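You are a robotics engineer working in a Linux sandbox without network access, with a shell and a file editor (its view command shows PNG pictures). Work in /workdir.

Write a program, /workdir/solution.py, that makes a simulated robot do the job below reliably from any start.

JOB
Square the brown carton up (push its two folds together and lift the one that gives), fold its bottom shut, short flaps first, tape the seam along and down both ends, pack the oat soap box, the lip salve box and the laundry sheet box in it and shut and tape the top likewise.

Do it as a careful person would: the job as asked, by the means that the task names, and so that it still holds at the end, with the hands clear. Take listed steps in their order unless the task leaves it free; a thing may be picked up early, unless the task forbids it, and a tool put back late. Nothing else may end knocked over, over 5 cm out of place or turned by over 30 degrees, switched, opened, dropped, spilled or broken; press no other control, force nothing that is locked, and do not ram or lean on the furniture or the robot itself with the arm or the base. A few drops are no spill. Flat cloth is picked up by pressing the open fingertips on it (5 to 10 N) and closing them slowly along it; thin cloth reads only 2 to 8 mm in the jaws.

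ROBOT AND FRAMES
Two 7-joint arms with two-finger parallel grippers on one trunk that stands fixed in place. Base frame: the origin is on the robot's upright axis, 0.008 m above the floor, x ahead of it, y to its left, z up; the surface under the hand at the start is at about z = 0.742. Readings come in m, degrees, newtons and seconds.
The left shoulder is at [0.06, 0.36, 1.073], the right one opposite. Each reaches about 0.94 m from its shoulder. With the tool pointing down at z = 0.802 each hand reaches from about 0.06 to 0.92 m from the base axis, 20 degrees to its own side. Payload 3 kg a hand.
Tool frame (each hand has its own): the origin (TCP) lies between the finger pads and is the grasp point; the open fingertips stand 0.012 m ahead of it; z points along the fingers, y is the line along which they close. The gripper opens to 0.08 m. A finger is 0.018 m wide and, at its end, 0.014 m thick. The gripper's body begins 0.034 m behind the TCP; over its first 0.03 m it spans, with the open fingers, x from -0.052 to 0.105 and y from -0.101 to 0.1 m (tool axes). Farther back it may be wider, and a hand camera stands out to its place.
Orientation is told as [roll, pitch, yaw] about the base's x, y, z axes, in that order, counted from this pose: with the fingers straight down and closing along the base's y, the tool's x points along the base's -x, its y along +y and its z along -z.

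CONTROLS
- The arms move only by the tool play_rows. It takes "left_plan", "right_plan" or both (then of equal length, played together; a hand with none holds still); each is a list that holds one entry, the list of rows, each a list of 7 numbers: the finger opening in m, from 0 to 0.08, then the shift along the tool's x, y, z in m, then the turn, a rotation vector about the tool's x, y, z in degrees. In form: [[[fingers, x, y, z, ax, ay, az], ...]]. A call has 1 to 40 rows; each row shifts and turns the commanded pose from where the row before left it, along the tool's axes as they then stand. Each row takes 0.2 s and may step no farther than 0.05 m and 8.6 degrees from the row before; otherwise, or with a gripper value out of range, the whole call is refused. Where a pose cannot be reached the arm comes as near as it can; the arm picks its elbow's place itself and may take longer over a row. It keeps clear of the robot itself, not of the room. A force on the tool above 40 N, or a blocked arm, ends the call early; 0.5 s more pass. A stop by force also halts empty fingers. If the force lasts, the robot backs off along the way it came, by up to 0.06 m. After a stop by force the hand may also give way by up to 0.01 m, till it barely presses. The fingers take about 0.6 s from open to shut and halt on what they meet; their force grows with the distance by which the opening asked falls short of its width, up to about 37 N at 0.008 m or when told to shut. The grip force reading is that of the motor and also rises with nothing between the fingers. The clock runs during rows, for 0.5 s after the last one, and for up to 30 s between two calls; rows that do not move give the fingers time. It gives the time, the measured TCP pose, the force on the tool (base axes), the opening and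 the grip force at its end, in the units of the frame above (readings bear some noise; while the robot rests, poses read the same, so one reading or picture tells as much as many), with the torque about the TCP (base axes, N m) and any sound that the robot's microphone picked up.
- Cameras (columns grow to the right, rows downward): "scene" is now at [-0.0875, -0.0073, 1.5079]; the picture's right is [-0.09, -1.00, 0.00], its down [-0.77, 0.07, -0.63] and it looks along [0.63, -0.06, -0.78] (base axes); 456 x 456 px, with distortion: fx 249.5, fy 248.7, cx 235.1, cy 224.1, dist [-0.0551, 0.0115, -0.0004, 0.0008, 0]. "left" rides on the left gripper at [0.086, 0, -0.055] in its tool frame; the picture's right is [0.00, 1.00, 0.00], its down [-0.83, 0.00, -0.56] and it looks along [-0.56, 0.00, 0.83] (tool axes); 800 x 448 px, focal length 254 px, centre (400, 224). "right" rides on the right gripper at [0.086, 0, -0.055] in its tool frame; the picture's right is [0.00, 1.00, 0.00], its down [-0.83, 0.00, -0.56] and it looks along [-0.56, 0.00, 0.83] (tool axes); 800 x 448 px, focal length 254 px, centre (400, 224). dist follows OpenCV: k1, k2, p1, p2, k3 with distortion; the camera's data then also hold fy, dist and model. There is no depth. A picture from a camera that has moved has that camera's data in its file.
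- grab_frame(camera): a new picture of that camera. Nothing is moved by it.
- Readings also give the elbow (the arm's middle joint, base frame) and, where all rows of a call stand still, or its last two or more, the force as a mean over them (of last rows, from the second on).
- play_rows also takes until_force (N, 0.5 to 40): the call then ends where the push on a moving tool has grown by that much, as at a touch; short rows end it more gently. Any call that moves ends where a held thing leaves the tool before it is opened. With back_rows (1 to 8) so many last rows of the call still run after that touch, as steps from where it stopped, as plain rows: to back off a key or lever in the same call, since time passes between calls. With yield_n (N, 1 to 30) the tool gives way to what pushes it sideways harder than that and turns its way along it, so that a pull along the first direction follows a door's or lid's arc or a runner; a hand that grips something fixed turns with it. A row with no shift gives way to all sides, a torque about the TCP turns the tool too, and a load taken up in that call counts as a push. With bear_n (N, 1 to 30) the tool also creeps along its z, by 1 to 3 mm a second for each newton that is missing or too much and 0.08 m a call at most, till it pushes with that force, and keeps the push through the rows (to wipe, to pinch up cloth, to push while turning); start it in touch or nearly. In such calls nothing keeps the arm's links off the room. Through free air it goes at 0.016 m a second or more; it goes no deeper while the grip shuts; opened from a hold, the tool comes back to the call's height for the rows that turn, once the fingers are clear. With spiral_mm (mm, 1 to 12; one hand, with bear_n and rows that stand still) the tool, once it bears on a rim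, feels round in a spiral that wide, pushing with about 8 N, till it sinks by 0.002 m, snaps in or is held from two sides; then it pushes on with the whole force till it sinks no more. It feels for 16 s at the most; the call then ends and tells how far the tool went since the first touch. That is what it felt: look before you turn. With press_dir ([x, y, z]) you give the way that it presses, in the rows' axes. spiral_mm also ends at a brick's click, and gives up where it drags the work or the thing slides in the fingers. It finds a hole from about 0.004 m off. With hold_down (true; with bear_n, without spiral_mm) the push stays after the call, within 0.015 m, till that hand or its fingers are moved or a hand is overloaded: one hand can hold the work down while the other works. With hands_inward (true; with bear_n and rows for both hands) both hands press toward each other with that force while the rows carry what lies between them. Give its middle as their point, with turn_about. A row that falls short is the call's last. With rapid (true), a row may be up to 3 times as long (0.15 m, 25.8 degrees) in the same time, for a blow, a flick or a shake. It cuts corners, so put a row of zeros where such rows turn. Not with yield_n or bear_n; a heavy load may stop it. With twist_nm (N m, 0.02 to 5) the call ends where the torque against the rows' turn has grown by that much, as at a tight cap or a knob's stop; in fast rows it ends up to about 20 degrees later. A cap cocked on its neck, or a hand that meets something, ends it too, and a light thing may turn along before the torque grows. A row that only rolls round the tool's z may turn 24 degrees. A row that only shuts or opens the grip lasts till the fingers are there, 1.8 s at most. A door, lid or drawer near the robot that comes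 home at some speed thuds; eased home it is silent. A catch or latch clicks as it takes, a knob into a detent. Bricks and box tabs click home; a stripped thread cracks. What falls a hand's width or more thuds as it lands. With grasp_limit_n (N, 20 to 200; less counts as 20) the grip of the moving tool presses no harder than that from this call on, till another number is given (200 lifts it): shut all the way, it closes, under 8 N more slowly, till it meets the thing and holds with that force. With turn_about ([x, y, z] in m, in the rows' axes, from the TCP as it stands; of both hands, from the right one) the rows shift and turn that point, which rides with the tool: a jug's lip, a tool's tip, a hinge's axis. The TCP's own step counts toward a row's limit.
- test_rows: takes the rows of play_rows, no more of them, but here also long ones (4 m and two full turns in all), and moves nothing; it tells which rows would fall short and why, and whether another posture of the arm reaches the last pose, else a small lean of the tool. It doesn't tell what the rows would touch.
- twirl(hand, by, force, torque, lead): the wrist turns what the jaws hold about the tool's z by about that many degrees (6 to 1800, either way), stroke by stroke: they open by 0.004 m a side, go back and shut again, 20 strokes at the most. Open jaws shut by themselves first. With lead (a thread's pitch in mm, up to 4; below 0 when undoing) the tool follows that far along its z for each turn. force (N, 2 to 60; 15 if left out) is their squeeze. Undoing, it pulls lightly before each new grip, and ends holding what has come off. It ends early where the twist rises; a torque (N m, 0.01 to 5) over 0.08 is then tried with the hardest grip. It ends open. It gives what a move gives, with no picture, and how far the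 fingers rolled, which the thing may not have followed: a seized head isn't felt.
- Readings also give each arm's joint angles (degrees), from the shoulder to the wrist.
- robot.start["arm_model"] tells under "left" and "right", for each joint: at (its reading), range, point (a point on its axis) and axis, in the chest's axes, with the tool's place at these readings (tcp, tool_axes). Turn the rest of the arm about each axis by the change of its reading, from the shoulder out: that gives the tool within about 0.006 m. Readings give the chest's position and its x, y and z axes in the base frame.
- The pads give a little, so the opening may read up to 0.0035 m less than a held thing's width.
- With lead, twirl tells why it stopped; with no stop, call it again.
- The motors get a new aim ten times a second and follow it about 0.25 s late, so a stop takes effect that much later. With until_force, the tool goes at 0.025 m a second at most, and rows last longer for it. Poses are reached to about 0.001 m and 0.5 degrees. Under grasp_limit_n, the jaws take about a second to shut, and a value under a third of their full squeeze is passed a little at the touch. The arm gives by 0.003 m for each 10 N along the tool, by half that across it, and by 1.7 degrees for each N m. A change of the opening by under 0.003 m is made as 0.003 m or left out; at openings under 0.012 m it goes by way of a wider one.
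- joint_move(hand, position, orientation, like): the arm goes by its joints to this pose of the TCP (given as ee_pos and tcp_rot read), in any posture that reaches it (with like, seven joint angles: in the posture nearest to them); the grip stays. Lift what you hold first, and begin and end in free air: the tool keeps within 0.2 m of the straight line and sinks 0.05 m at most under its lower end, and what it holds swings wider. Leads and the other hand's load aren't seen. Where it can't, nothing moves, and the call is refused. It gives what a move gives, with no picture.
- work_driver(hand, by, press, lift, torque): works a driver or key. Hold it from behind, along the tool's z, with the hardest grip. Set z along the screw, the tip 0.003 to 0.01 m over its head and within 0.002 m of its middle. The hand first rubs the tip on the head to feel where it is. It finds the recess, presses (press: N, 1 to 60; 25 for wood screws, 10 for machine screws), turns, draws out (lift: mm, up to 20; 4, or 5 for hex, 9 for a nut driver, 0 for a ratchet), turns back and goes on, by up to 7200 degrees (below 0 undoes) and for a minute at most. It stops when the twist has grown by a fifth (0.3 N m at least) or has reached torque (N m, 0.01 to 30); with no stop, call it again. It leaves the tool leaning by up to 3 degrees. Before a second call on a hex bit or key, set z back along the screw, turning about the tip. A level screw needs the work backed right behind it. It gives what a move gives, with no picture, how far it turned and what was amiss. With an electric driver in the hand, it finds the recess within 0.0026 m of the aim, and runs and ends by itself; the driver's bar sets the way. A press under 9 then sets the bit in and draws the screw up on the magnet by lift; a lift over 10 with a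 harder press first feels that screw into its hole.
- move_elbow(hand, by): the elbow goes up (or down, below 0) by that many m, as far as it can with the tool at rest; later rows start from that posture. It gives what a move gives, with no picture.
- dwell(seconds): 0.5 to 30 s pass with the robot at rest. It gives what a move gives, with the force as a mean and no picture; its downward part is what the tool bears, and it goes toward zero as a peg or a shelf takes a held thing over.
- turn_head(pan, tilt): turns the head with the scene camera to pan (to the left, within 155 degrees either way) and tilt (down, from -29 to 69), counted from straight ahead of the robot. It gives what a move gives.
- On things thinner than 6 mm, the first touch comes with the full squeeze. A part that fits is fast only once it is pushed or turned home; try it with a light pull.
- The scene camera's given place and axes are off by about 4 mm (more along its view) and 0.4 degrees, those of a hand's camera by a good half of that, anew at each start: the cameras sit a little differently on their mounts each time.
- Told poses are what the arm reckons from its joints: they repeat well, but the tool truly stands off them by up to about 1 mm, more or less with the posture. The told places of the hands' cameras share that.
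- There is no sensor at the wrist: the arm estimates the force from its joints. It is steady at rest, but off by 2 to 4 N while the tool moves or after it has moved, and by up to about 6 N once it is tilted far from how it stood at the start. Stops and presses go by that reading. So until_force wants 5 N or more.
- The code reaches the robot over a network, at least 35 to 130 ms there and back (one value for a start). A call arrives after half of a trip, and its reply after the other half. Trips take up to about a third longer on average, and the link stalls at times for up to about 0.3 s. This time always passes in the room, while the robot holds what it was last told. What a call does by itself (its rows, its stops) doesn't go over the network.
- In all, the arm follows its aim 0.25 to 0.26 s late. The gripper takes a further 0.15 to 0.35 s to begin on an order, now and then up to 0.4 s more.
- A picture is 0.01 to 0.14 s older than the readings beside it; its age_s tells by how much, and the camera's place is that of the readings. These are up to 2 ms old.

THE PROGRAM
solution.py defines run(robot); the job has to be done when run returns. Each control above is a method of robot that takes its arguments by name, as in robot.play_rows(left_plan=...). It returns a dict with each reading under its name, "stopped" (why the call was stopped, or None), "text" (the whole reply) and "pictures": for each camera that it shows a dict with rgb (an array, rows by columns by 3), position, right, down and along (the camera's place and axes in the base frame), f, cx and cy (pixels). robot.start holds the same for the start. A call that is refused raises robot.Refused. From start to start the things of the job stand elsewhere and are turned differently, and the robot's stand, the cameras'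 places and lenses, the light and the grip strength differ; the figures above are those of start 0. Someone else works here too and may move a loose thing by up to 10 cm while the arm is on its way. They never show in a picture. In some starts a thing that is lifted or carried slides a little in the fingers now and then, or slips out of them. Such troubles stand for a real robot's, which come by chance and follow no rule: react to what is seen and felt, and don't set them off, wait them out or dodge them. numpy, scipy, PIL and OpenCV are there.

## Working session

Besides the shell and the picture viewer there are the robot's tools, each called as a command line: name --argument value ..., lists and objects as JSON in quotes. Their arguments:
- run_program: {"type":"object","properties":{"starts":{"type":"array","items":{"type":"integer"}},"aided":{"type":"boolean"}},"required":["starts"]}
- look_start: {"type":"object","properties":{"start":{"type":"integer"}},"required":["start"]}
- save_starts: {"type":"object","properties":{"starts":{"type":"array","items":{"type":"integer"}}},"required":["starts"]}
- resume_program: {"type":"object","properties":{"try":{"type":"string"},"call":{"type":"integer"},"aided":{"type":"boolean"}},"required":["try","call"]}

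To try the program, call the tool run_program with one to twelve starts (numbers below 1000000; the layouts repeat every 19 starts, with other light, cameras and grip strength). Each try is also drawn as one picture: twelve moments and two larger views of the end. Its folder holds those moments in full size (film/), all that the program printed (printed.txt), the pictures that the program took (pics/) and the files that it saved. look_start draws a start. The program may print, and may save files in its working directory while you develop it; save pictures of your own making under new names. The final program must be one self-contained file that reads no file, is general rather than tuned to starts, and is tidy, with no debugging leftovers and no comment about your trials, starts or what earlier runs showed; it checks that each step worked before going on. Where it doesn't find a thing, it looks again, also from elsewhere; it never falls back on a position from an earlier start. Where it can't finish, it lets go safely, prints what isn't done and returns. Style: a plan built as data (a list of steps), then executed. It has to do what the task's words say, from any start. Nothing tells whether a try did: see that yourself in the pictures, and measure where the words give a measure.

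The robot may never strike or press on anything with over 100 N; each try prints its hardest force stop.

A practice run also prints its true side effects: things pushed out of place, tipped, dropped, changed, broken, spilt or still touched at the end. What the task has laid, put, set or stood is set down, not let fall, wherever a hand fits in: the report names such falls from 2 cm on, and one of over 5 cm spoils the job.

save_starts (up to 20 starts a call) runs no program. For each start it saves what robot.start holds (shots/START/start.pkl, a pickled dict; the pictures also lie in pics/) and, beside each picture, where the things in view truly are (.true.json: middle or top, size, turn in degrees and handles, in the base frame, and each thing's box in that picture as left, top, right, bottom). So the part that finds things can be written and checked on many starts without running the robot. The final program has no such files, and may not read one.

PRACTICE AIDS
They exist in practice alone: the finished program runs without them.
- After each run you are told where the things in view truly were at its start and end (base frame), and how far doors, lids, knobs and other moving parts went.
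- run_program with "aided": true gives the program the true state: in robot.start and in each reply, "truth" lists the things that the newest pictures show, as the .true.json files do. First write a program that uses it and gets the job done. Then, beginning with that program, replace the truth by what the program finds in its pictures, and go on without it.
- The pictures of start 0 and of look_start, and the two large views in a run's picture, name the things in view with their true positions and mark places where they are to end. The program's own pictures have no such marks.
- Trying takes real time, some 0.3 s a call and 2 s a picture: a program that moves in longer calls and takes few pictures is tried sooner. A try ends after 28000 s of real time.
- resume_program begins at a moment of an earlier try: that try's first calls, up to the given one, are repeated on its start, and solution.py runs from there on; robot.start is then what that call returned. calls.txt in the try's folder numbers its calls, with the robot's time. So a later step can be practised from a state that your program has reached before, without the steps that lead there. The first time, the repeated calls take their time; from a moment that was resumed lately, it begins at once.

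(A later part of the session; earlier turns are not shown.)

```bash
cd /workdir && sed -n 300,600p src/f_steps.py; cat dev/dbg.py dev/run_dev.py; cat sm.py
```

```text
            carton = self.carton
            first = np.interp(carton.flaps[:2], [-30, 0, 15, 90], [-30, 0, 0, 70])
            self.approach_carton(short_flap_poses(carton, first, 0.02))
            self.carton, *self.forms = (replace(carton, flaps=(rest, rest, *carton.flaps[2:]), corner=90) for rest in (5, 88))
            arms.move(together([short_flap_poses(carton, angles) for angles in np.linspace(first, bends, 21)]), step=0.008)
            arms.wait(15)
            arms.move(together([short_flap_poses(carton, angles) for angles in np.linspace(bends, 70, 9)]), step=0.01)
            rest = np.array(self.look_at_carton().flaps[:2])
            if rest.min() > 82:
                return
            bends = np.clip(bends + (90 - rest) * 0.8, 130, 160)
        raise Trouble("the short flaps do not stay down")

    def bend_long_flaps(self, bend, rest):
        """Pushes them, inward or outward, to `bend`, from where they should spring back to `rest`; gives where they do."""
        arms, carton, face = self.arms, self.carton, np.sign(bend - rest)
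        first = min(carton.flaps[2:]) - 25 if face > 0 else max(carton.flaps[2:]) + 10
        self.approach_carton(long_flap_poses(carton, first, face, 0.045))
        self.carton = replace(carton, flaps=(*carton.flaps[:2], rest, rest))
        arms.move(together([long_flap_poses(carton, angle, face) for angle in sweep(first, bend, 6)]), step=0.008)
        arms.wait(5)
        arms.move(together([long_flap_poses(carton, angle, face) for angle in sweep(bend, rest - 15 * face, 10)]), step=0.01)
        return self.look_at_carton().flaps[2:]

    def fold_long_flaps(self):
        if min(self.bend_long_flaps(98, 48)) < 30:
            raise Trouble("the long flaps spring open")

    def raise_long_flaps(self):
        if min(self.bend_long_flaps(26, 6)) < -20:
            raise Trouble("the long flaps do not stay up")

    def spread_long_flaps(self):
        if max(self.bend_long_flaps(-105, SPREAD[2])) > -45:
            raise Trouble("the long flaps spring back over the opening")

    # -- packing

    def pack(self, name):
        """The boxes go one on the other, since the hand fits into the carton only in its middle."""
        def packed():
            return name == self.lifted and shows_inside(self.views.values(), self.things[name], self.carton)

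        if not packed():
            if max(self.carton.flaps[2:]) > -45:
                self.spread_long_flaps()
            hand, _ = packing_hand(self.things[name], self.carton)
            self.take_box(hand, name)
            self.lay_in(hand, name)
            self.look_at_carton()
            if not packed():
                raise Trouble(f"the {name} is not in the carton")
        self.pile += BOXES[self.things.pop(name).name][0][2]

    def make_way(self, hand, *things):
        """Rests a hand far enough out for the other one to work at these things."""
        pose, out = self.rest_pose(hand), level(90 if hand == "left" else -90)
        self.travel({hand: pose.moved(out * max(0, *((thing.foot - pose.place) @ out + 0.34 for thing in things)))})

    def take_box(self, hand, name):
        arms, carton = self.arms, self.carton

        def grip_pose(box):
            return easiest_grip(arms.model[hand], box, carton, (0, -16, 16))[0]

        def get_at(box):
            if headroom(box, carton) < -2 * ENOUGH:
                raise Trouble(f"the {name} lies too near the carton")
            self.make_way(OTHER[hand], box, carton)
            return box

        def put_back():
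            arms.carry(hand, grip.moved(0.02 * UP), self.table + 0.25)
            self.release_box(hand, grip)

        box = self.hover(name, hand, find_box, grip_pose, get_at)
        (_, width, height), grip = box.size, grip_pose(box)
        if width < BOXES[name][0][1]:
            way = box.right * np.sign(box.right @ (carton.foot - box.foot))
            self.topple(hand, box.point(up=height - 0.002) - width / 2 * way, way)
            raise Trouble(f"the {name} had to be laid flat first")
        arms.move({hand: grip.moved(0.045 * UP).opened(width + 0.016)}, step=0.02)
        arms.move({hand: grip.opened(width + 0.016)}, step=0.005, until_force=10)
        arms.grip(hand, 0.0, grasp_limit_n=20)
        if not arms.holds(hand, width):
            raise Trouble(f"the {name} is not between the fingers")
        self.carrying, self.put_back, self.lifted = (hand,), put_back, name

    def lay_in(self, hand, name):
        arms, carton = self.arms, self.carton
        box = Box(carton.point(up=self.pile), carton.heading, BOXES[name][0], name)
        goal, _ = easiest_grip(arms.model[hand], box, carton)
        above = goal.moved((0.2 - self.pile) * UP)
        arms.carry(hand, above, self.table + 0.25)
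        views = self.eyes.views(*HANDS, loads=[replace(box, foot=carton.point(up=0.2))])
        seen = carton if still_there(views, carton) else find_carton(views, carton, 0.16)
        if not (seen and seen.near(carton)):
            raise Trouble("the carton has been moved")
        arms.move({hand: goal.moved(0.02 * UP)}, step=0.012)
        self.release_box(hand, goal)
        arms.move({hand: above.opened(arms.aim[hand].opening)}, step=0.02)

    def release_box(self, hand, pose):
        self.arms.move({hand: pose.moved(-0.002 * UP)}, step=0.003, until_force=7)
        self.carrying = ()
        self.arms.grip(hand, self.arms.opening(hand) + 0.018, grasp_limit_n=200)

    # -- taping

    def tape(self):
        self.hold_flaps()
        self.take_gun()
        ripped = self.lay_tape()
        self.put_gun_back()
        self.look_at_carton()
        if not (ripped[0] and ripped[-1] and np.mean(ripped) > 0.8) or taped_share(self.views.values(), self.carton) < 0.8:
            raise Trouble("the tape does not hold all along")

    def hold_flaps(self):
        """The left hand presses the long flaps shut; that may shift the carton."""
        carton = self.carton
        self.approach_carton({"left": straddle_pose(carton, -0.08)})
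        self.arms.move({"left": straddle_pose(carton, 0.010)}, step=0.006)
        shut = replace(carton, flaps=SHUT)
        self.carton = find_carton(self.eyes.views(*HANDS), shut, 0.05) or self.look_at_carton(("right",), flaps=SHUT)
        self.forms = [replace(self.carton, flaps=carton.flaps)]

    def take_gun(self):
        """A gun that has fallen and rolled over is first brought onto its side plate again."""
        arms = self.arms
        for _ in range(5):
            gun = self.hover(GUN, "right", find_gun, gun_grip_pose, self.get_at_gun)
            self.gun_home = self.gun_home or replace(gun, roll=0)
            if gun.roll % 180:
                way = -sin(gun.roll) * gun.right
                self.topple("right", gun.shape()[1, 0] + 0.028 * (UP - way), way)
                self.things[GUN] = Gun(gun.foot + 0.06 * way, gun.heading)
                continue
            grip = gun_grip_pose(gun)
            arms.move({"right": [grip.moved(0.04 * UP).opened(0.06), grip.opened(0.06)]}, step=0.01)
            arms.grip("right", 0.0)
            if not arms.holds("right", HANDLE_WIDTH):
                raise Trouble("the tape gun is not between the fingers")
            self.carrying, self.put_back = ("right",), self.set_down if gun.roll else self.put_gun_back
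            arms.shift({"right": 0.1 * UP}, step=0.02)
            if not gun.roll:
                return
            self.stand_gun_up()
        raise Trouble("the tape gun does not come to lie on its side plate")

    def get_at_gun(self, gun):
        """Where the carton leaves the hand no room, fingertips on the gun's reel draw it aside."""
        arms, carton = self.arms, self.carton
        if headroom(gun, carton) > 0:
            return gun
        poses = [Pose(gun.shape()[1, 0] + 0.015 * out + 0.04 * UP, leaning(UP, out, PAD_LEAN - 2), 0.03)
                 for out in (-carton.ahead, carton.right, -carton.right)]
        pose = choose(poses, lambda pose: [ENOUGH * gap_between(hand_shape(pose), carton.bulk()) / 0.005,
                                           arms.model["right"].margin([pose])])
        self.travel({"right": pose.moved(0.065 * UP)})
        arms.shift({"right": -0.09 * UP}, step=0.003, until_force=8)
        arms.shift({"right": -0.1 * carton.ahead}, step=0.008)
        gun = self.things[GUN] = self.look(GUN, lambda views: find_gun(views, gun, 0.3), gun.foot - 0.1 * carton.ahead, ("right",))
        if headroom(gun, carton) < 0:
            raise Trouble("the tape gun lies too near the carton")
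        return gun

    def stand_gun_up(self):
        arms, spot = self.arms, self.gun_home.foot
        gun = self.things[GUN] = Gun(spot, azimuth(from_shoulder("right", spot)) - 40, 270)
        arms.carry("right", gun_stand_pose(gun), self.table + 0.2)
        self.set_down()
        arms.grip("right", 0.06)
        arms.move({"right": arms.aim["right"].backed(0.12)})

    def press_tape(self, stations, normal, depth, at_ease):
        """Rolls along one face, pressing harder where no tape is heard to come off the roll; tells where it was."""
        arms, carton, (out, up) = self.arms, self.carton, normal
        enough, ripped = 11 if up else 8, []
        for along, height, pitch in stations:
            while True:
                rise = ROLLER_RADIUS - depth
                arms.move({"right": roller_pose(carton, along + out * rise, height + up * rise, pitch)}, step=0.005)
                push = (arms.force("right") - at_ease) @ (out * carton.right + up * UP)
                if arms.heard("rip") or push > enough or depth > 0.018:
                    break
                depth += 0.0015
            depth -= 0.0003 * max(0.0, push - enough - 2)
            ripped.append(arms.heard("rip"))
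            arms.wait(0.5)  # lest two rips sound as one
        return ripped

    def lay_tape(self):
        """Up the far end, along the seam and down the near end, where tipping the gun cuts the tape."""
        arms, carton = self.arms, self.carton
        seam = [(along, 0, np.interp(along, [-END, 0.04], [45, 80])) for along in np.linspace(0.1, -0.109, 12)]
        beside, *approach = gun_approach(carton)
        arms.carry("right", beside, self.table + carton.lid)
        arms.move({"right": approach}, step=0.015)
        at_ease = arms.force("right")
        ripped = self.press_tape([(END, -down, 80) for down in TAB[::-1]], (1, 0), 0.005, at_ease)
        arms.move({"right": [roller_pose(carton, END + 0.01 * cos(angle), 0.01 * sin(angle), 80) for angle in sweep(0, 90, 30)]}, step=0.005)
        ripped += self.press_tape(seam[:3], (0, 1), 0.005, at_ease)
        self.change_hold()
        ripped += self.press_tape(seam[3:], (0, 1), 0.005, at_ease)
        arms.move({"left": steady_pose(carton, 0.010, PAD_LEAN)}, angle=4)
        arms.move({"right": [roller_pose(carton, -END - out, height, pitch) for out, height, pitch in
                             ((0.010, 0.008, 40), (0.018, 0.002, 32), (0.019, -0.01, 23))]}, step=0.005)
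        ripped += self.press_tape([(-END, -down, 23) for down in TAB], (-1, 0), 0.002, arms.force("right"))
        for pitch in range(42, 64, 4):
            arms.move({"right": roller_pose(carton, -END - 0.01, -TAB[-1], pitch)}, step=0.01)
            if arms.heard("snap"):
                break
        arms.shift({"right": -0.05 * carton.right}, step=0.01)
        arms.shift({"right": -0.06 * carton.ahead}, step=0.02)
        return ripped

    def change_hold(self):
        """Takes the left hand off the seam, round to the side."""
        arms, carton = self.arms, self.carton
        arms.move({"left": straddle_pose(carton, -0.04)}, step=0.01)
        arms.shift({"left": 0.16 * carton.ahead})
        arms.carry("left", steady_pose(carton, -0.04, 28).moved(0.1 * carton.ahead), 0)
        arms.move({"left": [steady_pose(carton, -0.02, 28), steady_pose(carton, 0.008, 28)]}, step=0.01)

    def put_gun_back(self):
        arms, carton = self.arms, self.carton
        arms.move({"right": raised("right", arms.aim["right"], self.table + carton.lid + 0.23)}, step=0.02)
        arms.shift({"left": 0.05 * UP}, step=0.01)
        arms.shift({"left": 0.12 * carton.ahead})
        self.rest("left")
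        self.lay_gun_down()

    def lay_gun_down(self):
        arms, grip = self.arms, gun_grip_pose(self.gun_home)
        if not arms.holds("right", HANDLE_WIDTH):
            raise Trouble("the tape gun has slipped out of the fingers")
        arms.carry("right", grip.moved(0.05 * UP), arms.aim["right"].place[2])
        arms.move({"right": grip}, step=0.004, until_force=12)
        arms.grip("right", 0.06)
        self.carrying, self.things[GUN], self.gun_home = (), self.gun_home, None


# ---------------------------------------------------------------- the plan

class Step(NamedTuple):
    name: str
    action: Callable
    chore: Callable = None  # the carton is first slid to a place that suits it


PLAN = [Step("find the flat carton", Job.find_work),
        Step("feel how high the table is", Job.feel_table),
        Step("find the table's edge, the tape gun and the boxes", Job.find_neighbours),
        Step("push the carton's folds together and lift one", Job.open_up),
        Step("square the carton up", Job.square_up),
        Step("stand the carton bottom up", Job.stand_up),
        Step("fold the bottom's short flaps", Job.fold_short_flaps, folding_short),
        Step("fold the bottom's long flaps", Job.fold_long_flaps, folding_long),
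        Step("tape the bottom's seam along and down both ends", Job.tape, taping),
        Step("turn the carton over", Job.turn_over, rolling),
        *[Step(f"pack the {name}", partial(Job.pack, name=name), packing) for name in BOXES],
        Step("fold the top's short flaps", Job.fold_short_flaps, folding_short),
        Step("fold the top's long flaps", Job.fold_long_flaps, folding_long),
        Step("tape the top's seam along and down both ends", Job.tape, taping),
        Step("take the hands away", Job.rest)]
ATTEMPTS = 4


def run(robot):
    job = Job(robot)
    for index, step in enumerate(PLAN):
        for attempt in range(ATTEMPTS):
            try:
                if attempt:
                    job.recover()
                if step.chore:
                    job.place_for(step.chore)
                step.action(job)
                break
            except (Trouble, robot.Refused) as trouble:
                print(f"Could not {step.name}: {trouble}")
        else:
            with suppress(Trouble):
                job.let_go()
            print("Not done:", "; ".join(left.name for left in PLAN[index:]))
            return

# ======================================================= development harness
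import pickle, base64, traceback, time as _time
np.set_printoptions(precision=4, suppress=True, linewidth=200)
T = {}; CALL = [CALL0]; JOB = [None]; LASTPIC = {}
def log(*a): open('log.txt', 'a').write(' '.join(str(x) for x in a) + '\n')
print = lambda *a: log('PRINT', *a)
def fm(v, k=1): return ','.join('%.0f' % (x * k) for x in v)
def show(c):
    s = '(%s) %.1f' % (fm(c.foot, 1000), c.heading)
    return s + (' %s c%.1f f%s' % (c.stance[:3], c.corner, fm(c.flaps)) if isinstance(c, Carton) else ' roll %d' % c.roll if isinstance(c, Gun) else '')
def zt(): return T.get('toiletries tray', T.get('red tape gun'))['foot_top_z'][0]
def true_gun():
    g = T['red tape gun']; p = np.array(g['handles'][0]) + 0.056 * level(g['yaw']); p[2] = zt(); return Gun(p, g['yaw'], 0 if g['tilt'] < 45 else 180 if g['tilt'] > 135 else 90 if g['handles'][0][2] - zt() < 0.024 else 270)
def true_box(n):
    g = T[n]; p = np.array(g['centre']); p[2] = g['foot_top_z'][0]; return Box(p, g['yaw'], BOXES[n][0], n)
def true_carton(guess):
    N = lambda n: T.get('brown carton ' + n); f = np.array(T['brown carton']['centre']); b = np.array(N('back wall')['centre']); l = np.array(N('left wall')['centre'])
    th = N('left wall')['now']; u = unit((np.array(N('back wall')['pivot']) - np.array(N('left wall')['pivot'])) * [1, 1, 0])
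    if T['brown carton']['tilt'] < 45:
        f[2] = zt(); return Carton(f, azimuth(u) + 90, 'lying', th)
    M = (f + b) / 2; st = 'inverted' if M[2] - zt() > 0.09 else 'upright'; mz = M[2]; M[2] = zt()
    c = Carton(M, wrap(azimuth(u) + 90, guess.heading, 180), st); w = unit(b - f); w = w * np.sign(w @ c.ahead)
    fl = list(guess.flaps)
    for n, t in T.items():
        if n.endswith('flap') and t['pivot'][2] > mz and t['_call'] > CALL[0] - 3:
            d = np.array(t['pivot']) - M; fl[int(np.argmax([-d @ c.right, d @ c.right, -d @ c.ahead, d @ c.ahead]))] = t['now']
    return replace(c, corner=90 - abs(th - 90) * np.sign(w @ c.right), flaps=tuple(fl))
def dump_view(guess, true, **kw):
    pickle.dump(dict(guess=guess.__dict__, true=true.__dict__, pics=dict(LASTPIC), T=T, reading={k: v for k, v in JOB[0].arms.reading.items() if k not in ('pictures', 'truth')}, **kw), open('view%03d.pkl' % CALL[0], 'wb'))
def note(o):
    tr = o.get('truth')
    if tr:
        for t in (tr.get('things', []) if isinstance(tr, dict) else tr): T[t['name']] = dict(t, _call=CALL[0])
class Spy:
    def __init__(s, robot):
        s.r = robot; s.start = dict(robot.start); s.Refused = robot.Refused; note(s.start)
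        if STATE: s.start.setdefault('arm_model', STATE['arm_model'])
    def __getattr__(s, name):
        def call(**kw):
            CALL[0] += 1
            try: o = getattr(s.r, name)(**kw)
            except s.Refused as e: CALL[0] -= 1; log('NOTE refused', CALL[0], name, kw.get('hand', ''), str(e)[:200]); raise
            if name == 'grab_frame': note(o); LASTPIC[kw['camera']] = CALL[0]
            elif 'left_ee_pos' in o:
                hs = [h for h in HANDS if h + '_plan' in kw or kw.get('hand') == h or np.abs(o[h + '_wrist_force']).max() > 6]
                extra = [l[:150] for l in o['text'].split('\n') if not l.startswith(('time', 'left_', 'right_', 'chest', 'head', 'stops so', 'left joints', 'right joints'))]
                log(' %d t%.0f' % (CALL[0], o['time']), *['| %s %s F %s w%.1f q %s' % (h[0], fm(o[h + '_ee_pos'], 1000), fm(o[h + '_wrist_force']), o[h + '_width'] * 1000, fm(o[h + '_joint angles'])) for h in hs], *extra)
            return o
        return call
def enc(v):
    if isinstance(v, Thing): return ('@', type(v).__name__, {k: ('%', tuple(x)) if isinstance(x, Colour) else x for k, x in v.__dict__.items()})
    if isinstance(v, dict): return {k: enc(x) for k, x in v.items()}
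    if type(v).__name__ == 'Room': return ('#', v.__dict__)
    return v
def dec(v):
    if isinstance(v, tuple) and len(v) and isinstance(v[0], str):
        if v[0] == '@' and 'colour' in v[2]: d = dec(v[2]); c = d.pop('colour'); return Box(**d, name=c and next(n for n in BOXES if BOXES[n][1] == c))
        if v[0] == '@': return globals()[v[1]](**dec(v[2]))
        if v[0] == '%': return Colour(*v[1])
        if v[0] == '#': r = Room.__new__(Room); r.__dict__.update(v[1]); return r
    if isinstance(v, dict): return {k: dec(x) for k, x in v.items()}
    return v
STATE = pickle.loads(base64.b64decode(STATE)) if STATE else None
def err(a, t, per=360):
    if a is None: return 'NONE'
    s = '%s/%.1f' % (fm(a.foot - t.foot, 1000), wrap(a.heading - t.heading, 0, per))
    return s + (' c%.0f f%s' % (a.corner - t.corner, fm(np.subtract(a.flaps, t.flaps))) if isinstance(a, Carton) else ' ROLL %d' % a.roll if isinstance(a, Gun) and a.roll != t.roll else ' FORM %s' % fm(a.size, 1000) if isinstance(a, Box) and a.size != t.size else '')
def spied(name, find):
    def call(views, thing, *a):
        t0 = _time.time(); found = find(views, thing, *a); t = None
        try: t = {'carton': lambda: true_carton(thing), 'gun': true_gun, 'box': lambda: true_box(thing.name)}[name]()
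        except Exception: pass
        if name == 'carton' and T.get('brown carton', {}).get('_call', -9) < CALL[0] - 2: t = None
        q = 'q%.2f,%.2f' % (contrast(views, found), edge_support(views, found).mean()) if found else ''
        log('   SEE', CALL[0], name, 'r%s' % (a[:1] or '?'), *(('true', show(t), 'err', err(found, t, 180 if name == 'box' else 360)) if t else (show(found) if found else 'NONE',)), q)
        pickle.dump(dict(name=name, guess=enc(thing), true=t and enc(t), found=found and enc(found), args=a, views=[(v.tag, v.place, v.axes, v.hands) for v in views]), open('see%03d_%s%d.pkl' % (CALL[0], name, len(SEES)), 'wb')); SEES.append(1)
        return found
    return call
SEES = []
find_carton, find_gun, find_box = spied('carton', find_carton), spied('gun', find_gun), spied('box', find_box)
_st = still_there
still_there = lambda views, carton: spied('carton', lambda v, c, r: c if _st(v, c) else None)(views, carton, 0)
_vi = View.__init__
def _view_init(s, picture, hands): _vi(s, picture, hands); s.tag = CALL[0]; s.hands = hands
View.__init__ = _view_init
_ts = taped_share
def taped_share(views, carton):
    r = _ts(views, carton); log('%s taped %.2f' % ('NOTE' if r < 1 else '  ', r)); return r
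_pt = Job.press_tape
def _press(s, *a):
    r = _pt(s, *a); log('  ' if all(r) else 'NOTE', 'pressed', fm(r)); return r
Job.press_tape = _press
_choose = choose
def choose(options, margins, favour=0):
    t0 = _time.time(); o = _choose(options, margins, favour)
    if len(options) > 100:
        v = list(margins(o)); log('   CHOSE', show(o) if isinstance(o, Thing) else [show(x) if isinstance(x, Thing) else round(float(x), 2) for x in o], 'm%.0f#%d %.0fs' % (min(v), np.argmin(v), _time.time() - t0))
    return o
_run = run; _Job = Job; _PLAN = list(PLAN)
def run(robot):
    global Job
    if STATE: T.update(STATE['T'])
    robot = Spy(robot); job = JOB[0] = _Job(robot); Job = lambda r: job
    if STATE:
        job.__dict__.update(dec(STATE['job'])); job.eyes.offsets = STATE['offsets']
        if 'boxes' in job.__dict__: job.things = {GUN: job.__dict__.pop('gun'), **job.__dict__.pop('boxes')}
    def wrapped(i, step):
        def call(job):
            if i not in BEGUN:
                BEGUN.add(i); pickle.dump(dict(call=CALL[0], T=T, offsets=job.eyes.offsets, arm_model=robot.start['arm_model'], job=enc({k: v for k, v in job.__dict__.items() if k not in ('arms', 'eyes', 'views', 'forms', 'put_back')})), open('state%02d.pkl' % i, 'wb'))
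            if i > LAST: raise StopIteration
            log('STEP', i, step.name, 'call', CALL[0], 't%.0f' % job.arms.reading['time'])
            try:
                if step.chore: job.place_for(step.chore)
                step.action(job)
            except (Trouble, robot.Refused) as e:
                log('TROUBLE', i, '#%d' % CALL[0], *[f.name for f in traceback.extract_tb(e.__traceback__)[1:] if f.name not in ('move', 'call')], str(e)[:150])
                for c in ('scene', 'left', 'right'): robot.grab_frame(camera=c)
                if not RETRY: raise StopIteration
                raise
            if i == 2: log('   table %.4f edge %s' % (job.table, show(job.edge)), 'true %.4f' % zt() if 'toiletries tray' in T else '')
        return Step(step.name, call)
    BEGUN = set(); PLAN[:] = [wrapped(i, s) for i, s in enumerate(_PLAN) if i >= FIRST]
    try: _run(robot); log('END t%.0f' % job.arms.reading['time'])
    except StopIteration: log('STOPPED')
    except Exception: log('CRASH', traceback.format_exc()[-900:])
_tt = _Job.touch_table
def _touch(s, hand):
    r = _tt(s, hand); log('%s touch %s %.1f' % ('NOTE' if abs(r[2]) > 0.002 else '  ', hand, 1000 * r[2])); return r
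_Job.touch_table = _touch
import sys,glob,re
for a in sys.argv[1:]:
  for d in sorted(glob.glob('/workdir/runs/%s*'%a)):
    out=[]; st='?'
    try: L=open(d+'/log.txt').read().split('\n')
    except FileNotFoundError: print('==',d[14:],open(d+'/printed.txt').read()[:700]); continue
    for l in L:
        if l.startswith('STEP'): st=l.split()[1]
        elif l.startswith('   SEE'):
            w=l.split(); m=re.search(r'err (\S+)/(\S+)(?: c(\S+) f(\S+))?',l); tag='s%s#%s %s%s'%(st,w[1],w[2],'0' if w[3]=='r0' else '')
            if 'NONE' in l:
                if st!='2' and all('NONE' in x for x in L if x.startswith('   SEE %s %s'%(w[1],w[2]))) and tag+' NONE' not in out: out.append(tag+' NONE')
            elif m and l==max((x for x in L if x.startswith('   SEE %s %s'%(w[1],w[2])) and 'NONE' not in x),key=lambda x:x==l if w[2]=='box' else sum(map(float,x.split(' q')[-1].split(',')))):
                e=max(abs(float(x)) for x in m[1].split(',')[:2]); f=max(abs(float(x)) for x in (m[4] or '0').split(','))
                if e>4 or abs(float(m[2]))>(4 if w[2]=='box' else 1.5) or (w[3]!='r0' and (f>6 or abs(float(m[3] or 0))>4)): out.append(tag+' '+m[0][4:])
        elif l.startswith('   CHOSE'):
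            m=re.search(r'm(-?\d+)#\d+ (\d+)s',l)
            if int(m[1])<11 or int(m[2])>15: out.append('s%s chose %s'%(st,m[0]))
        elif l.startswith('   table') and st=='2':
            m=re.search(r'table (\S+) .* true (\S+)',l)
            if m and abs(float(m[1])-float(m[2]))>0.0015: out.append(l.strip())
        elif re.match(r' \d+ t',l):
            F=[float(x) for f in re.findall(r'F (\S+)',l) for x in f.split(',')]; x=re.sub(r'.*q [-0-9,]*| \d+ t\d+','',l).strip(); x=re.sub(r'heard: (rip|snap|, )*$','',x)
            if 'as was asked' in x: x=''
            if x or (F and max(map(abs,F))>27): out.append('s%s#%s F%.0f %s'%(st,l.split()[0],max(map(abs,F),default=0),x.replace("hand out of reach, approached as far as the arm can","short").replace("the force on the tool passed its limit at","")[:75]))
        elif l.startswith(('TROUBLE','END','CRASH','NOTE','PRINT Not')): out.append(l[:20 if l.startswith("PRINT") else 130])
    print("==",d[14:]," | ".join(out[:14]+out[14:][-1:]))
    if any(l.startswith('CRASH') for l in L): print('\n'.join(l[:120] for l in L[-7:] if l.strip(' ~^')))
```

```bash
cd /workdir && export OMP_NUM_THREADS=1 && cat ed.py && sed -i 's/arms.shift({"right": -0.05 \* carton.right}, step=0.01)/arms.shift({"right": -0.04 * carton.right}, step=0.01)/' src/f_steps.py && RETRY=1 python3 mk.py dev && timeout 500 python3 dev/mock.py 13 | tail -8
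```

```text
def sub(f,a,b,n=1):
    f='/workdir/'+f; s=open(f).read(); assert s.count(a)>=1,('missing',a[:60]); assert n==0 or s.count(a)==n,('count',s.count(a),a[:60]); open(f,'w').write(s.replace(a,b))
def between(f,a,b,new):
    f='/workdir/'+f; s=open(f).read(); i=s.index(a); j=s.index(b,i+1) if b else len(s); open(f,'w').write(s[:i]+new+s[j:])
13 t811 lay_tape:r-4 put_gun_back:r-3 END t811 
```

run_program --starts '[52,53,54,56,57,58]' --aided true

```text
start 52: the program ran to its end; ended at 1216 s after 656 calls; force stops 2, the hardest at 40 N; side effects: none; picture: runs/063_start52/film.png
truly, at the start (base frame, m): brown carton middle [0.608, -0.033, 0.743], turned -98.0 degrees; oat soap box middle [0.643, 0.22, 0.761], turned 59.0 degrees; brown carton inside top [0.563, -0.027, 0.819], turned -98.0 degrees; lip salve box middle [0.574, 0.269, 0.756], turned 50.0 degrees; laundry sheet box middle [0.509, 0.315, 0.76], turned 57.0 degrees; brown carton back wall middle [0.587, -0.181, 0.752], turned to 178.0 degrees (shut 90.0, open 0.0); toiletries tray middle [0.578, 0.266, 0.746], turned 55.0 degrees; brown carton back top flap middle [0.675, -0.194, 0.752], turned to 0.0 degrees (shut 90.0, open 0.0); brown carton left wall middle [0.612, 0.002, 0.749], turned to 2.0 degrees (shut 90.0, open 0.0); brown carton back bottom flap middle [0.499, -0.169, 0.752], turned to 0.0 degrees (shut 90.0, open 0.0); brown carton front top flap middle [0.696, -0.045, 0.743], turned to 0.0 degrees (shut 90.0, open 0.0); brown carton left top flap middle [0.697, -0.01, 0.749], turned to 0.0 degrees (shut 90.0, open 0.0); brown carton front bottom flap middle [0.52, -0.021, 0.743], turned to 0.0 degrees (shut 90.0, open 0.0); brown carton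 left bottom flap middle [0.528, 0.014, 0.749], turned to 0.0 degrees (shut 90.0, open 0.0); carton leaflet middle [0.934, 0.039, 0.874], turned -85.0 degrees; red tape gun middle [0.626, -0.461, 0.77], turned -12.0 degrees
truly, at the end (base frame, m): brown carton middle [0.623, -0.075, 0.793], turned 170.0 degrees; toiletries tray middle [0.578, 0.266, 0.746], turned 55.0 degrees; brown carton right top flap middle [0.562, 0.015, 0.84], turned to 90.0 degrees (shut 90.0, open 0.0); red tape gun middle [0.627, -0.458, 0.77], turned -10.0 degrees; brown carton back top flap middle [0.639, 0.039, 0.844], turned to 90.3 degrees (shut 90.0, open 0.0); brown carton right wall middle [0.524, 0.02, 0.793], turned to 88.3 degrees (shut 90.0, open 0.0); brown carton back wall middle [0.645, 0.077, 0.793], turned to 91.7 degrees (shut 90.0, open 0.0); brown carton front top flap middle [0.63, -0.038, 0.844], turned to 90.3 degrees (shut 90.0, open 0.0)
truly, parts that move: brown carton back wall turns from 90 (shut) to 0 (open) degrees: 178 at the start, 46.2 to 178 on the way, 91.7 at the end; brown carton back top flap turns from 90 (shut) to 0 (open) degrees: 0 at the start, -102.1 to 90.3 on the way, 90.3 at the end; brown carton left wall turns from 90 (shut) to 0 (open) degrees: 2 at the start, 2 to 133.8 on the way, 88.3 at the end; brown carton back bottom flap turns from 90 (shut) to 0 (open) degrees: 0 at the start, -0.7 to 90.3 on the way, 90 at the end; brown carton front top flap turns from 90 (shut) to 0 (open) degrees: 0 at the start, -101.9 to 90.3 on the way, 90.3 at the end; brown carton left top flap turns from 90 (shut) to 0 (open) degrees: 0 at the start, 0 to 144.9 on the way, 90 at the end; brown carton front bottom flap turns from 90 (shut) to 0 (open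) degrees: 0 at the start, -0.4 to 90.3 on the way, 90 at the end; brown carton left bottom flap turns from 90 (shut) to 0 (open) degrees: 0 at the start, 0 to 142.8 on the way, 89.7 at the end

start 53: the program ran to its end; ended at 1107 s after 567 calls; force stops 1, the hardest at 40 N; side effects: none; picture: runs/063_start53/film.png
truly, at the start (base frame, m): brown carton middle [0.691, -0.191, 0.76], turned -99.0 degrees; oat soap box middle [0.608, 0.09, 0.778], turned -75.0 degrees; brown carton inside top [0.647, -0.184, 0.836], turned -99.0 degrees; lip salve box middle [0.69, 0.106, 0.773], turned -84.0 degrees; laundry sheet box middle [0.769, 0.12, 0.777], turned -77.0 degrees; toiletries tray middle [0.686, 0.105, 0.763], turned -79.0 degrees; brown carton back bottom flap middle [0.581, -0.325, 0.769], turned to 0.0 degrees (shut 90.0, open 0.0); brown carton back wall middle [0.669, -0.339, 0.769], turned to 178.0 degrees (shut 90.0, open 0.0); brown carton front bottom flap middle [0.604, -0.177, 0.76], turned to 0.0 degrees (shut 90.0, open 0.0); brown carton left bottom flap middle [0.613, -0.143, 0.766], turned to 0.0 degrees (shut 90.0, open 0.0); brown carton back top flap middle [0.756, -0.352, 0.769], turned to 0.0 degrees (shut 90.0, open 0.0); brown carton left wall middle [0.697, -0.156, 0.766], turned to 2.0 degrees (shut 90.0, open 0.0); brown carton front top flap middle [0.779, -0.204, 0.76], turned to 0.0 degrees (shut 90.0, open 0.0); brown carton left top flap middle [0.781, -0.169, 0.766], turned to 0.0 degrees (shut 90.0, open 0.0)
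truly, at the end (base frame, m): brown carton middle [0.669, -0.216, 0.81], turned -170.0 degrees
truly, parts that move: brown carton back bottom flap turns from 90 (shut) to 0 (open) degrees: 0 at the start, -1.4 to 90.3 on the way, 90 at the end; brown carton back wall turns from 90 (shut) to 0 (open) degrees: 178 at the start, 46.6 to 178 on the way, 91.8 at the end; brown carton front bottom flap turns from 90 (shut) to 0 (open) degrees: 0 at the start, -1.5 to 90.3 on the way, 90 at the end; brown carton left bottom flap turns from 90 (shut) to 0 (open) degrees: 0 at the start, 0 to 143.9 on the way, 89.7 at the end; brown carton back top flap turns from 90 (shut) to 0 (open) degrees: 0 at the start, -103.3 to 90.3 on the way, 90.3 at the end; brown carton left wall turns from 90 (shut) to 0 (open) degrees: 2 at the start, 2 to 133.4 on the way, 88.2 at the end; brown carton front top flap turns from 90 (shut) to 0 (open) degrees: 0 at the start, -102.6 to 90.3 on the way, 90.3 at the end; brown carton left top flap turns from 90 (shut) to 0 (open) degrees: 0 at the start, 0 to 142.7 on the way, 90 at the end

start 54: the program ran to its end; ended at 939 s after 462 calls; force stops 0; side effects: none; picture: runs/063_start54/film.png
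truly, at the start (base frame, m): brown carton middle [0.672, -0.286, 0.756], turned -100.0 degrees; oat soap box middle [0.649, -0.081, 0.774], turned 14.0 degrees; brown carton inside top [0.628, -0.278, 0.832], turned -100.0 degrees; lip salve box middle [0.634, 0.002, 0.769], turned 5.0 degrees; laundry sheet box middle [0.621, 0.08, 0.773], turned 12.0 degrees; brown carton back bottom flap middle [0.559, -0.418, 0.765], turned to 0.0 degrees (shut 90.0, open 0.0); brown carton front bottom flap middle [0.585, -0.271, 0.756], turned to 0.0 degrees (shut 90.0, open 0.0); brown carton left bottom flap middle [0.594, -0.237, 0.762], turned to 0.0 degrees (shut 90.0, open 0.0); brown carton back wall middle [0.647, -0.433, 0.765], turned to 178.0 degrees (shut 90.0, open 0.0); toiletries tray middle [0.635, -0.002, 0.759], turned 10.0 degrees; brown carton left wall middle [0.678, -0.251, 0.762], turned to 2.0 degrees (shut 90.0, open 0.0); brown carton back top flap middle [0.734, -0.448, 0.765], turned to 0.0 degrees (shut 90.0, open 0.0); brown carton front top flap middle [0.76, -0.3, 0.756], turned to 0.0 degrees (shut 90.0, open 0.0); brown carton left top flap middle [0.762, -0.265, 0.762], turned to 0.0 degrees (shut 90.0, open 0.0)
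truly, at the end (base frame, m): brown carton middle [0.599, -0.364, 0.806], turned -170.0 degrees; brown carton right top flap middle [0.51, -0.3, 0.853], turned to 90.0 degrees (shut 90.0, open 0.0); brown carton front top flap middle [0.592, -0.326, 0.857], turned to 90.3 degrees (shut 90.0, open 0.0); brown carton right wall middle [0.472, -0.308, 0.806], turned to 87.4 degrees (shut 90.0, open 0.0); brown carton back top flap middle [0.573, -0.251, 0.857], turned to 90.3 degrees (shut 90.0, open 0.0); brown carton left top flap middle [0.656, -0.278, 0.853], turned to 90.0 degrees (shut 90.0, open 0.0); brown carton back wall middle [0.566, -0.214, 0.806], turned to 92.6 degrees (shut 90.0, open 0.0)
truly, parts that move: brown carton back bottom flap turns from 90 (shut) to 0 (open) degrees: 0 at the start, -1.4 to 90.3 on the way, 90 at the end; brown carton front bottom flap turns from 90 (shut) to 0 (open) degrees: 0 at the start, -1.5 to 90.3 on the way, 90 at the end; brown carton left bottom flap turns from 90 (shut) to 0 (open) degrees: 0 at the start, 0 to 144.3 on the way, 89.7 at the end; brown carton back wall turns from 90 (shut) to 0 (open) degrees: 178 at the start, 46.1 to 178 on the way, 92.6 at the end; brown carton left wall turns from 90 (shut) to 0 (open) degrees: 2 at the start, 2 to 133.9 on the way, 87.4 at the end; brown carton back top flap turns from 90 (shut) to 0 (open) degrees: 0 at the start, -101.5 to 90.3 on the way, 90.3 at the end; brown carton front top flap turns from 90 (shut) to 0 (open) degrees: 0 at the start, -102 to 90.3 on the way, 90.3 at the end; brown carton left top flap turns from 90 (shut) to 0 (open) degrees: 0 at the start, 0 to 144 on the way, 90 at the end

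start 56: the program ran to its end; ended at 897 s after 449 calls; force stops 0; side effects: none; picture: runs/063_start56/film.png
truly, at the start (base frame, m): brown carton middle [0.559, -0.207, 0.746], turned -59.0 degrees; oat soap box middle [0.503, 0.209, 0.764], turned -131.0 degrees; brown carton inside top [0.521, -0.23, 0.823], turned -59.0 degrees; lip salve box middle [0.562, 0.149, 0.759], turned -140.0 degrees; laundry sheet box middle [0.619, 0.093, 0.763], turned -133.0 degrees; toiletries tray middle [0.559, 0.152, 0.749], turned -135.0 degrees; brown carton left bottom flap middle [0.468, -0.221, 0.753], turned to 0.0 degrees (shut 90.0, open 0.0); brown carton front bottom flap middle [0.483, -0.253, 0.746], turned to 0.0 degrees (shut 90.0, open 0.0); brown carton back bottom flap middle [0.56, -0.382, 0.755], turned to 0.0 degrees (shut 90.0, open 0.0); brown carton left wall middle [0.541, -0.177, 0.753], turned to 2.0 degrees (shut 90.0, open 0.0); brown carton back wall middle [0.636, -0.336, 0.755], turned to 178.0 degrees (shut 90.0, open 0.0); brown carton left top flap middle [0.613, -0.133, 0.753], turned to 0.0 degrees (shut 90.0, open 0.0); brown carton front top flap middle [0.635, -0.161, 0.746], turned to 0.0 degrees (shut 90.0, open 0.0); brown carton back top flap middle [0.712, -0.29, 0.755], turned to 0.0 degrees (shut 90.0, open 0.0); red tape gun middle [0.679, -0.523, 0.773], turned -3.0 degrees
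truly, at the end (base frame, m): brown carton middle [0.569, -0.197, 0.797], turned -150.0 degrees; toiletries tray middle [0.56, 0.152, 0.749], turned -135.0 degrees; brown carton right top flap middle [0.464, -0.167, 0.844], turned to 90.0 degrees (shut 90.0, open 0.0); red tape gun middle [0.68, -0.523, 0.773], turned -3.0 degrees; brown carton front top flap middle [0.55, -0.164, 0.847], turned to 90.3 degrees (shut 90.0, open 0.0); brown carton right wall middle [0.431, -0.187, 0.797], turned to 88.1 degrees (shut 90.0, open 0.0)
truly, parts that move: brown carton left bottom flap turns from 90 (shut) to 0 (open) degrees: 0 at the start, 0 to 142.8 on the way, 89.7 at the end; brown carton front bottom flap turns from 90 (shut) to 0 (open) degrees: 0 at the start, 0 to 90.3 on the way, 90 at the end; brown carton back bottom flap turns from 90 (shut) to 0 (open) degrees: 0 at the start, -0.4 to 90.3 on the way, 90 at the end; brown carton left wall turns from 90 (shut) to 0 (open) degrees: 2 at the start, 2 to 134.2 on the way, 88.1 at the end; brown carton back wall turns from 90 (shut) to 0 (open) degrees: 178 at the start, 45.8 to 178 on the way, 91.9 at the end; brown carton left top flap turns from 90 (shut) to 0 (open) degrees: 0 at the start, 0 to 144.3 on the way, 90 at the end; brown carton front top flap turns from 90 (shut) to 0 (open) degrees: 0 at the start, -103.2 to 90.3 on the way, 90.3 at the end; brown carton back top flap turns from 90 (shut) to 0 (open) degrees: 0 at the start, -101.5 to 90.3 on the way, 90.3 at the end

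start 57: the program ran to its end; ended at 740 s after 387 calls; force stops 0; side effects: tape gun on the floor; picture: runs/063_start57/film.png
truly, at the start (base frame, m): brown carton middle [0.635, -0.165, 0.744], turned -86.0 degrees; oat soap box middle [0.562, 0.257, 0.762], turned -156.0 degrees; brown carton inside top [0.59, -0.168, 0.821], turned -86.0 degrees; lip salve box middle [0.592, 0.178, 0.757], turned -165.0 degrees; laundry sheet box middle [0.619, 0.103, 0.761], turned -158.0 degrees; toiletries tray middle [0.59, 0.182, 0.747], turned -160.0 degrees; brown carton back bottom flap middle [0.558, -0.321, 0.753], turned to 0.0 degrees (shut 90.0, open 0.0); brown carton front bottom flap middle [0.546, -0.171, 0.744], turned to 0.0 degrees (shut 90.0, open 0.0); brown carton left bottom flap middle [0.548, -0.136, 0.751], turned to 0.0 degrees (shut 90.0, open 0.0); orange t-shirt middle [0.924, 0.31, 0.778], its own corners (two of the hem, then the upper outer ends) [[0.937, 0.232, 0.748], [0.922, 0.303, 0.748], [1.017, 0.369, 0.747], [0.854, 0.248, 0.747]], the middle of its top edge [0.939, 0.396, 0.751], 21% lying open; brown carton back wall middle [0.646, -0.314, 0.753], turned to 178.0 degrees (shut 90.0, open 0.0); washing tub middle [0.934, 0.308, 0.777], turned -84.0 degrees; brown carton left wall middle [0.632, -0.13, 0.751], turned to 2.0 degrees (shut 90.0, open 0.0); brown carton back top flap middle [0.735, -0.307, 0.753], turned to 0.0 degrees (shut 90.0, open 0.0); brown carton left top flap middle [0.717, -0.123, 0.751], turned to 0.0 degrees (shut 90.0, open 0.0); brown carton front top flap middle [0.724, -0.158, 0.744], turned to 0.0 degrees (shut 90.0, open 0.0)
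truly, at the end (base frame, m): brown carton middle [0.612, -0.19, 0.869], turned 20.0 degrees; oat soap box middle [0.562, 0.257, 0.762], turned -156.0 degrees; brown carton inside top [0.586, -0.118, 0.913], turned 20.0 degrees; lip salve box middle [0.592, 0.178, 0.757], turned -165.0 degrees; laundry sheet box middle [0.619, 0.103, 0.761], turned -158.0 degrees; toiletries tray middle [0.59, 0.182, 0.747], turned -160.0 degrees; brown carton left bottom flap middle [0.519, -0.144, 0.916], turned to 90.0 degrees (shut 90.0, open 0.0); brown carton back wall middle [0.564, -0.045, 0.869], turned to 91.9 degrees (shut 90.0, open 0.0); brown carton left wall middle [0.483, -0.156, 0.869], turned to 88.1 degrees (shut 90.0, open 0.0); brown carton back bottom flap middle [0.577, -0.08, 0.919], turned to 90.3 degrees (shut 90.0, open 0.0); brown carton front bottom flap middle [0.599, -0.155, 0.919], turned to 90.3 degrees (shut 90.0, open 0.0)
truly, parts that move: brown carton back bottom flap turns from 90 (shut) to 0 (open) degrees: 0 at the start, -0.8 to 90.3 on the way, 90.3 at the end; brown carton front bottom flap turns from 90 (shut) to 0 (open) degrees: 0 at the start, -0.5 to 90.3 on the way, 90.3 at the end; brown carton left bottom flap turns from 90 (shut) to 0 (open) degrees: 0 at the start, 0 to 144.2 on the way, 90 at the end; brown carton back wall turns from 90 (shut) to 0 (open) degrees: 178 at the start, 46.3 to 178 on the way, 91.9 at the end; brown carton left wall turns from 90 (shut) to 0 (open) degrees: 2 at the start, 2 to 133.7 on the way, 88.1 at the end; brown carton back top flap turns from 90 (shut) to 0 (open) degrees: 0 at the start, 0 to 2.2 on the way, 0.6 at the end; brown carton left top flap turns from 90 (shut) to 0 (open) degrees: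 0 at the start, 0 to 0.1 on the way, 0.1 at the end; brown carton front top flap turns from 90 (shut) to 0 (open) degrees: 0 at the start, -0.1 to 1.4 on the way, 1.4 at the end

start 58: the program ran to its end; ended at 1222 s after 602 calls; force stops 0; side effects: none; picture: runs/063_start58/film.png
truly, at the start (base frame, m): brown carton middle [0.622, -0.04, 0.761], turned -107.0 degrees; oat soap box middle [0.616, 0.212, 0.78], turned 71.0 degrees; brown carton inside top [0.58, -0.027, 0.838], turned -107.0 degrees; lip salve box middle [0.539, 0.245, 0.775], turned 62.0 degrees; laundry sheet box middle [0.466, 0.277, 0.779], turned 69.0 degrees; brown carton back top flap middle [0.663, -0.209, 0.77], turned to 0.0 degrees (shut 90.0, open 0.0); brown carton back wall middle [0.578, -0.183, 0.77], turned to 178.0 degrees (shut 90.0, open 0.0); toiletries tray middle [0.543, 0.244, 0.765], turned 67.0 degrees; brown carton back bottom flap middle [0.493, -0.157, 0.77], turned to 0.0 degrees (shut 90.0, open 0.0); brown carton front top flap middle [0.707, -0.066, 0.761], turned to 0.0 degrees (shut 90.0, open 0.0); brown carton left top flap middle [0.714, -0.031, 0.768], turned to 0.0 degrees (shut 90.0, open 0.0); brown carton left wall middle [0.633, -0.006, 0.768], turned to 2.0 degrees (shut 90.0, open 0.0); red tape gun middle [0.684, -0.466, 0.789], turned -10.0 degrees; brown carton front bottom flap middle [0.538, -0.013, 0.761], turned to 0.0 degrees (shut 90.0, open 0.0); brown carton left bottom flap middle [0.552, 0.019, 0.768], turned to 0.0 degrees (shut 90.0, open 0.0); orange t-shirt middle [0.885, 0.392, 0.795], its own corners (two of the hem, then the upper outer ends) [[0.898, 0.314, 0.765], [0.882, 0.385, 0.765],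 [0.977, 0.452, 0.765], [0.815, 0.329, 0.765]], the middle of its top edge [0.898, 0.478, 0.769], 21% lying open
truly, at the end (base frame, m): brown carton middle [0.666, -0.213, 0.812], turned -170.0 degrees; toiletries tray middle [0.543, 0.244, 0.765], turned 67.0 degrees; red tape gun middle [0.687, -0.464, 0.789], turned -7.0 degrees
truly, parts that move: brown carton back top flap turns from 90 (shut) to 0 (open) degrees: 0 at the start, -102.1 to 90.3 on the way, 90.3 at the end; brown carton back wall turns from 90 (shut) to 0 (open) degrees: 178 at the start, 46.3 to 178 on the way, 91.6 at the end; brown carton back bottom flap turns from 90 (shut) to 0 (open) degrees: 0 at the start, -1.5 to 90.3 on the way, 90 at the end; brown carton front top flap turns from 90 (shut) to 0 (open) degrees: 0 at the start, -102.1 to 90.3 on the way, 90.3 at the end; brown carton left top flap turns from 90 (shut) to 0 (open) degrees: 0 at the start, 0 to 146.2 on the way, 90 at the end; brown carton left wall turns from 90 (shut) to 0 (open) degrees: 2 at the start, 2 to 133.7 on the way, 88.4 at the end; brown carton front bottom flap turns from 90 (shut) to 0 (open) degrees: 0 at the start, -1.5 to 90.3 on the way, 90 at the end; brown carton left bottom flap turns from 90 (shut) to 0 (open) degrees: 0 at the start, 0 to 143.4 on the way, 89.7 at the end
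```

```bash
cd /workdir && python3 sm.py 063; cat ev.sh lg.sh
```

```text
== 063_start52 s8#144 F7 stopped in row 8 (right hand): the held thing left the tool; the commanded  | TROUBLE 8 #144 tape lay_tape carry stopped in row 8 (right hand): the held thing left the tool; the commanded pose is now the meas | s8#158 carton -0,0,0/0.2 c1 f2,2,37,37 | NOTE taped 0.00 | s15#496 F2 stopped in row 14 (left hand):  40 N (the readings are from after the stop) | TROUBLE 15 #496 tape lay_tape change_hold stopped in row 14 (left hand): the force on the tool passed its limit at 40 N (the readi | s15#552 F4 stopped in row 14 (left hand):  40 N (the readings are from after the stop) | TROUBLE 15 #552 tape lay_tape change_hold stopped in row 14 (left hand): the force on the tool passed its limit at 40 N (the readi | END t1216
== 063_start53 s2#12 gun 5,1,0/0.1 | s8#127 F14 right short: row 13 (row 13: the arm is stretched; short by 0.013 m and 0.0 | TROUBLE 8 #127 tape lay_tape the right hand could not reach its pose | s8#137 F2 right short: row 9 (row 9: the arm is stretched; short by 0.018 m and 6.0 d | s8#142 F1 right short: row 3 (row 3: the arm is stretched; short by 0.009 m and 3.0 d | s8#147 F3 right short: row 4 (row 4: the arm is stretched; short by 0.008 m and 2.0 d | s8 chose m3#0 0s | s9 chose m7#1 1s | NOTE taped 0.00 | s12 chose m9#2 3s | s12 chose m10#13 3s | NOTE refused 355 joint_move right it found no way there; nothing moved | s15#461 F1 stopped in row 14 (left hand):  40 N (the readings are from after the stop) | TROUBLE 15 #461 tape lay_tape change_hold stopped in row 14 (left hand): the force on the tool passed its limit at 40 N (the readi | END t1107
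== 063_start54 s3 chose m2#6 5s | s3 chose m2#2 4s | s3#30 carton0 -1,-5,0/-0.0 c0 f0,0,0,0 | s8 chose m6#9 2s | NOTE taped 0.08 | NOTE pressed 1,1,1,1,1,1,1,1,0 | END t939
== 063_start56 s8 chose m9#9 7s | NOTE taped 0.00 | NOTE pressed 1,1,1,1,1,1,1,1,0 | END t897
== 063_start57 s8#131 F17 right short: row 13 (row 13: the arm is stretched; short by 0.013 m and 0.0 | TROUBLE 8 #131 tape lay_tape the right hand could not reach its pose | s8#238 F3 stopped in row 22 (right hand): the held thing left the tool; the commanded | TROUBLE 8 #238 tape put_gun_back lay_gun_down carry stopped in row 22 (right hand): the held thing left the tool; the commanded po | s8#271 gun 8,5,1/-0.9 | s8#275 gun 9,5,1/-0.9 | s8#329 gun 1,3,1/-2.6 | s8#341 gun NONE | s8#344 gun NONE | s8#346 gun NONE | s8#353 gun NONE | s8#356 gun NONE | s8#358 gun NONE | s8#369 F0 heard: thud, thud, thud | END t740
== 063_start58 s0#6 carton -5,1,-0/0.6 c0 f0,0,0,0 | s1#11 carton0 NONE | TROUBLE 1 #16 feel_table approach_carton the carton has been moved | s2#34 box 2,-5,-0/-0.8 | s3#55 carton0 NONE | s8 chose m14#7 18s | s8#159 carton -5,0,-0/1.5 c-1 f0,0,0,-0 | s8#167 F14 right short: row 13 (row 13: the arm is stretched; short by 0.013 m and 0.0 | TROUBLE 8 #167 tape lay_tape the right hand could not reach its pose | s8#211 carton -4,-0,-0/1.6 c-1 f0,0,0,-0 | s8#219 F16 right short: row 13 (row 13: the arm is stretched; short by 0.006 m and 0.0 | TROUBLE 8 #219 tape lay_tape the right hand could not reach its pose | NOTE pressed 0,1,1 | NOTE taped 0.00 | END t1222
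#!/bin/bash
# ev.sh run : events without plain moves and carton sightings
grep -v "carton r" runs/$1*/log.txt | grep -P "^(?! \d)|stopped(?!.*as was asked)|reach|thud" | sed 's/ q [-0-9,]*//g' | cut -c1-${2:-150}
#!/bin/bash
# lg.sh run first last
D=$(ls -d runs/${1}* | tail -1); [ -d runs/$1 ] && D=runs/$1
awk -v a=${2:-0} -v b=${3:-9999} '/^ [0-9]/{c=$1} /^   SEE/{c=$2} c>=a&&c<=b' $D/log.txt | { [ -n "$Q" ] && cat || sed 's/ q [-0-9,]*//g'; } | sed 's/the force on the tool//; s/heard: //; s/^ *//' | cut -c1-200
```

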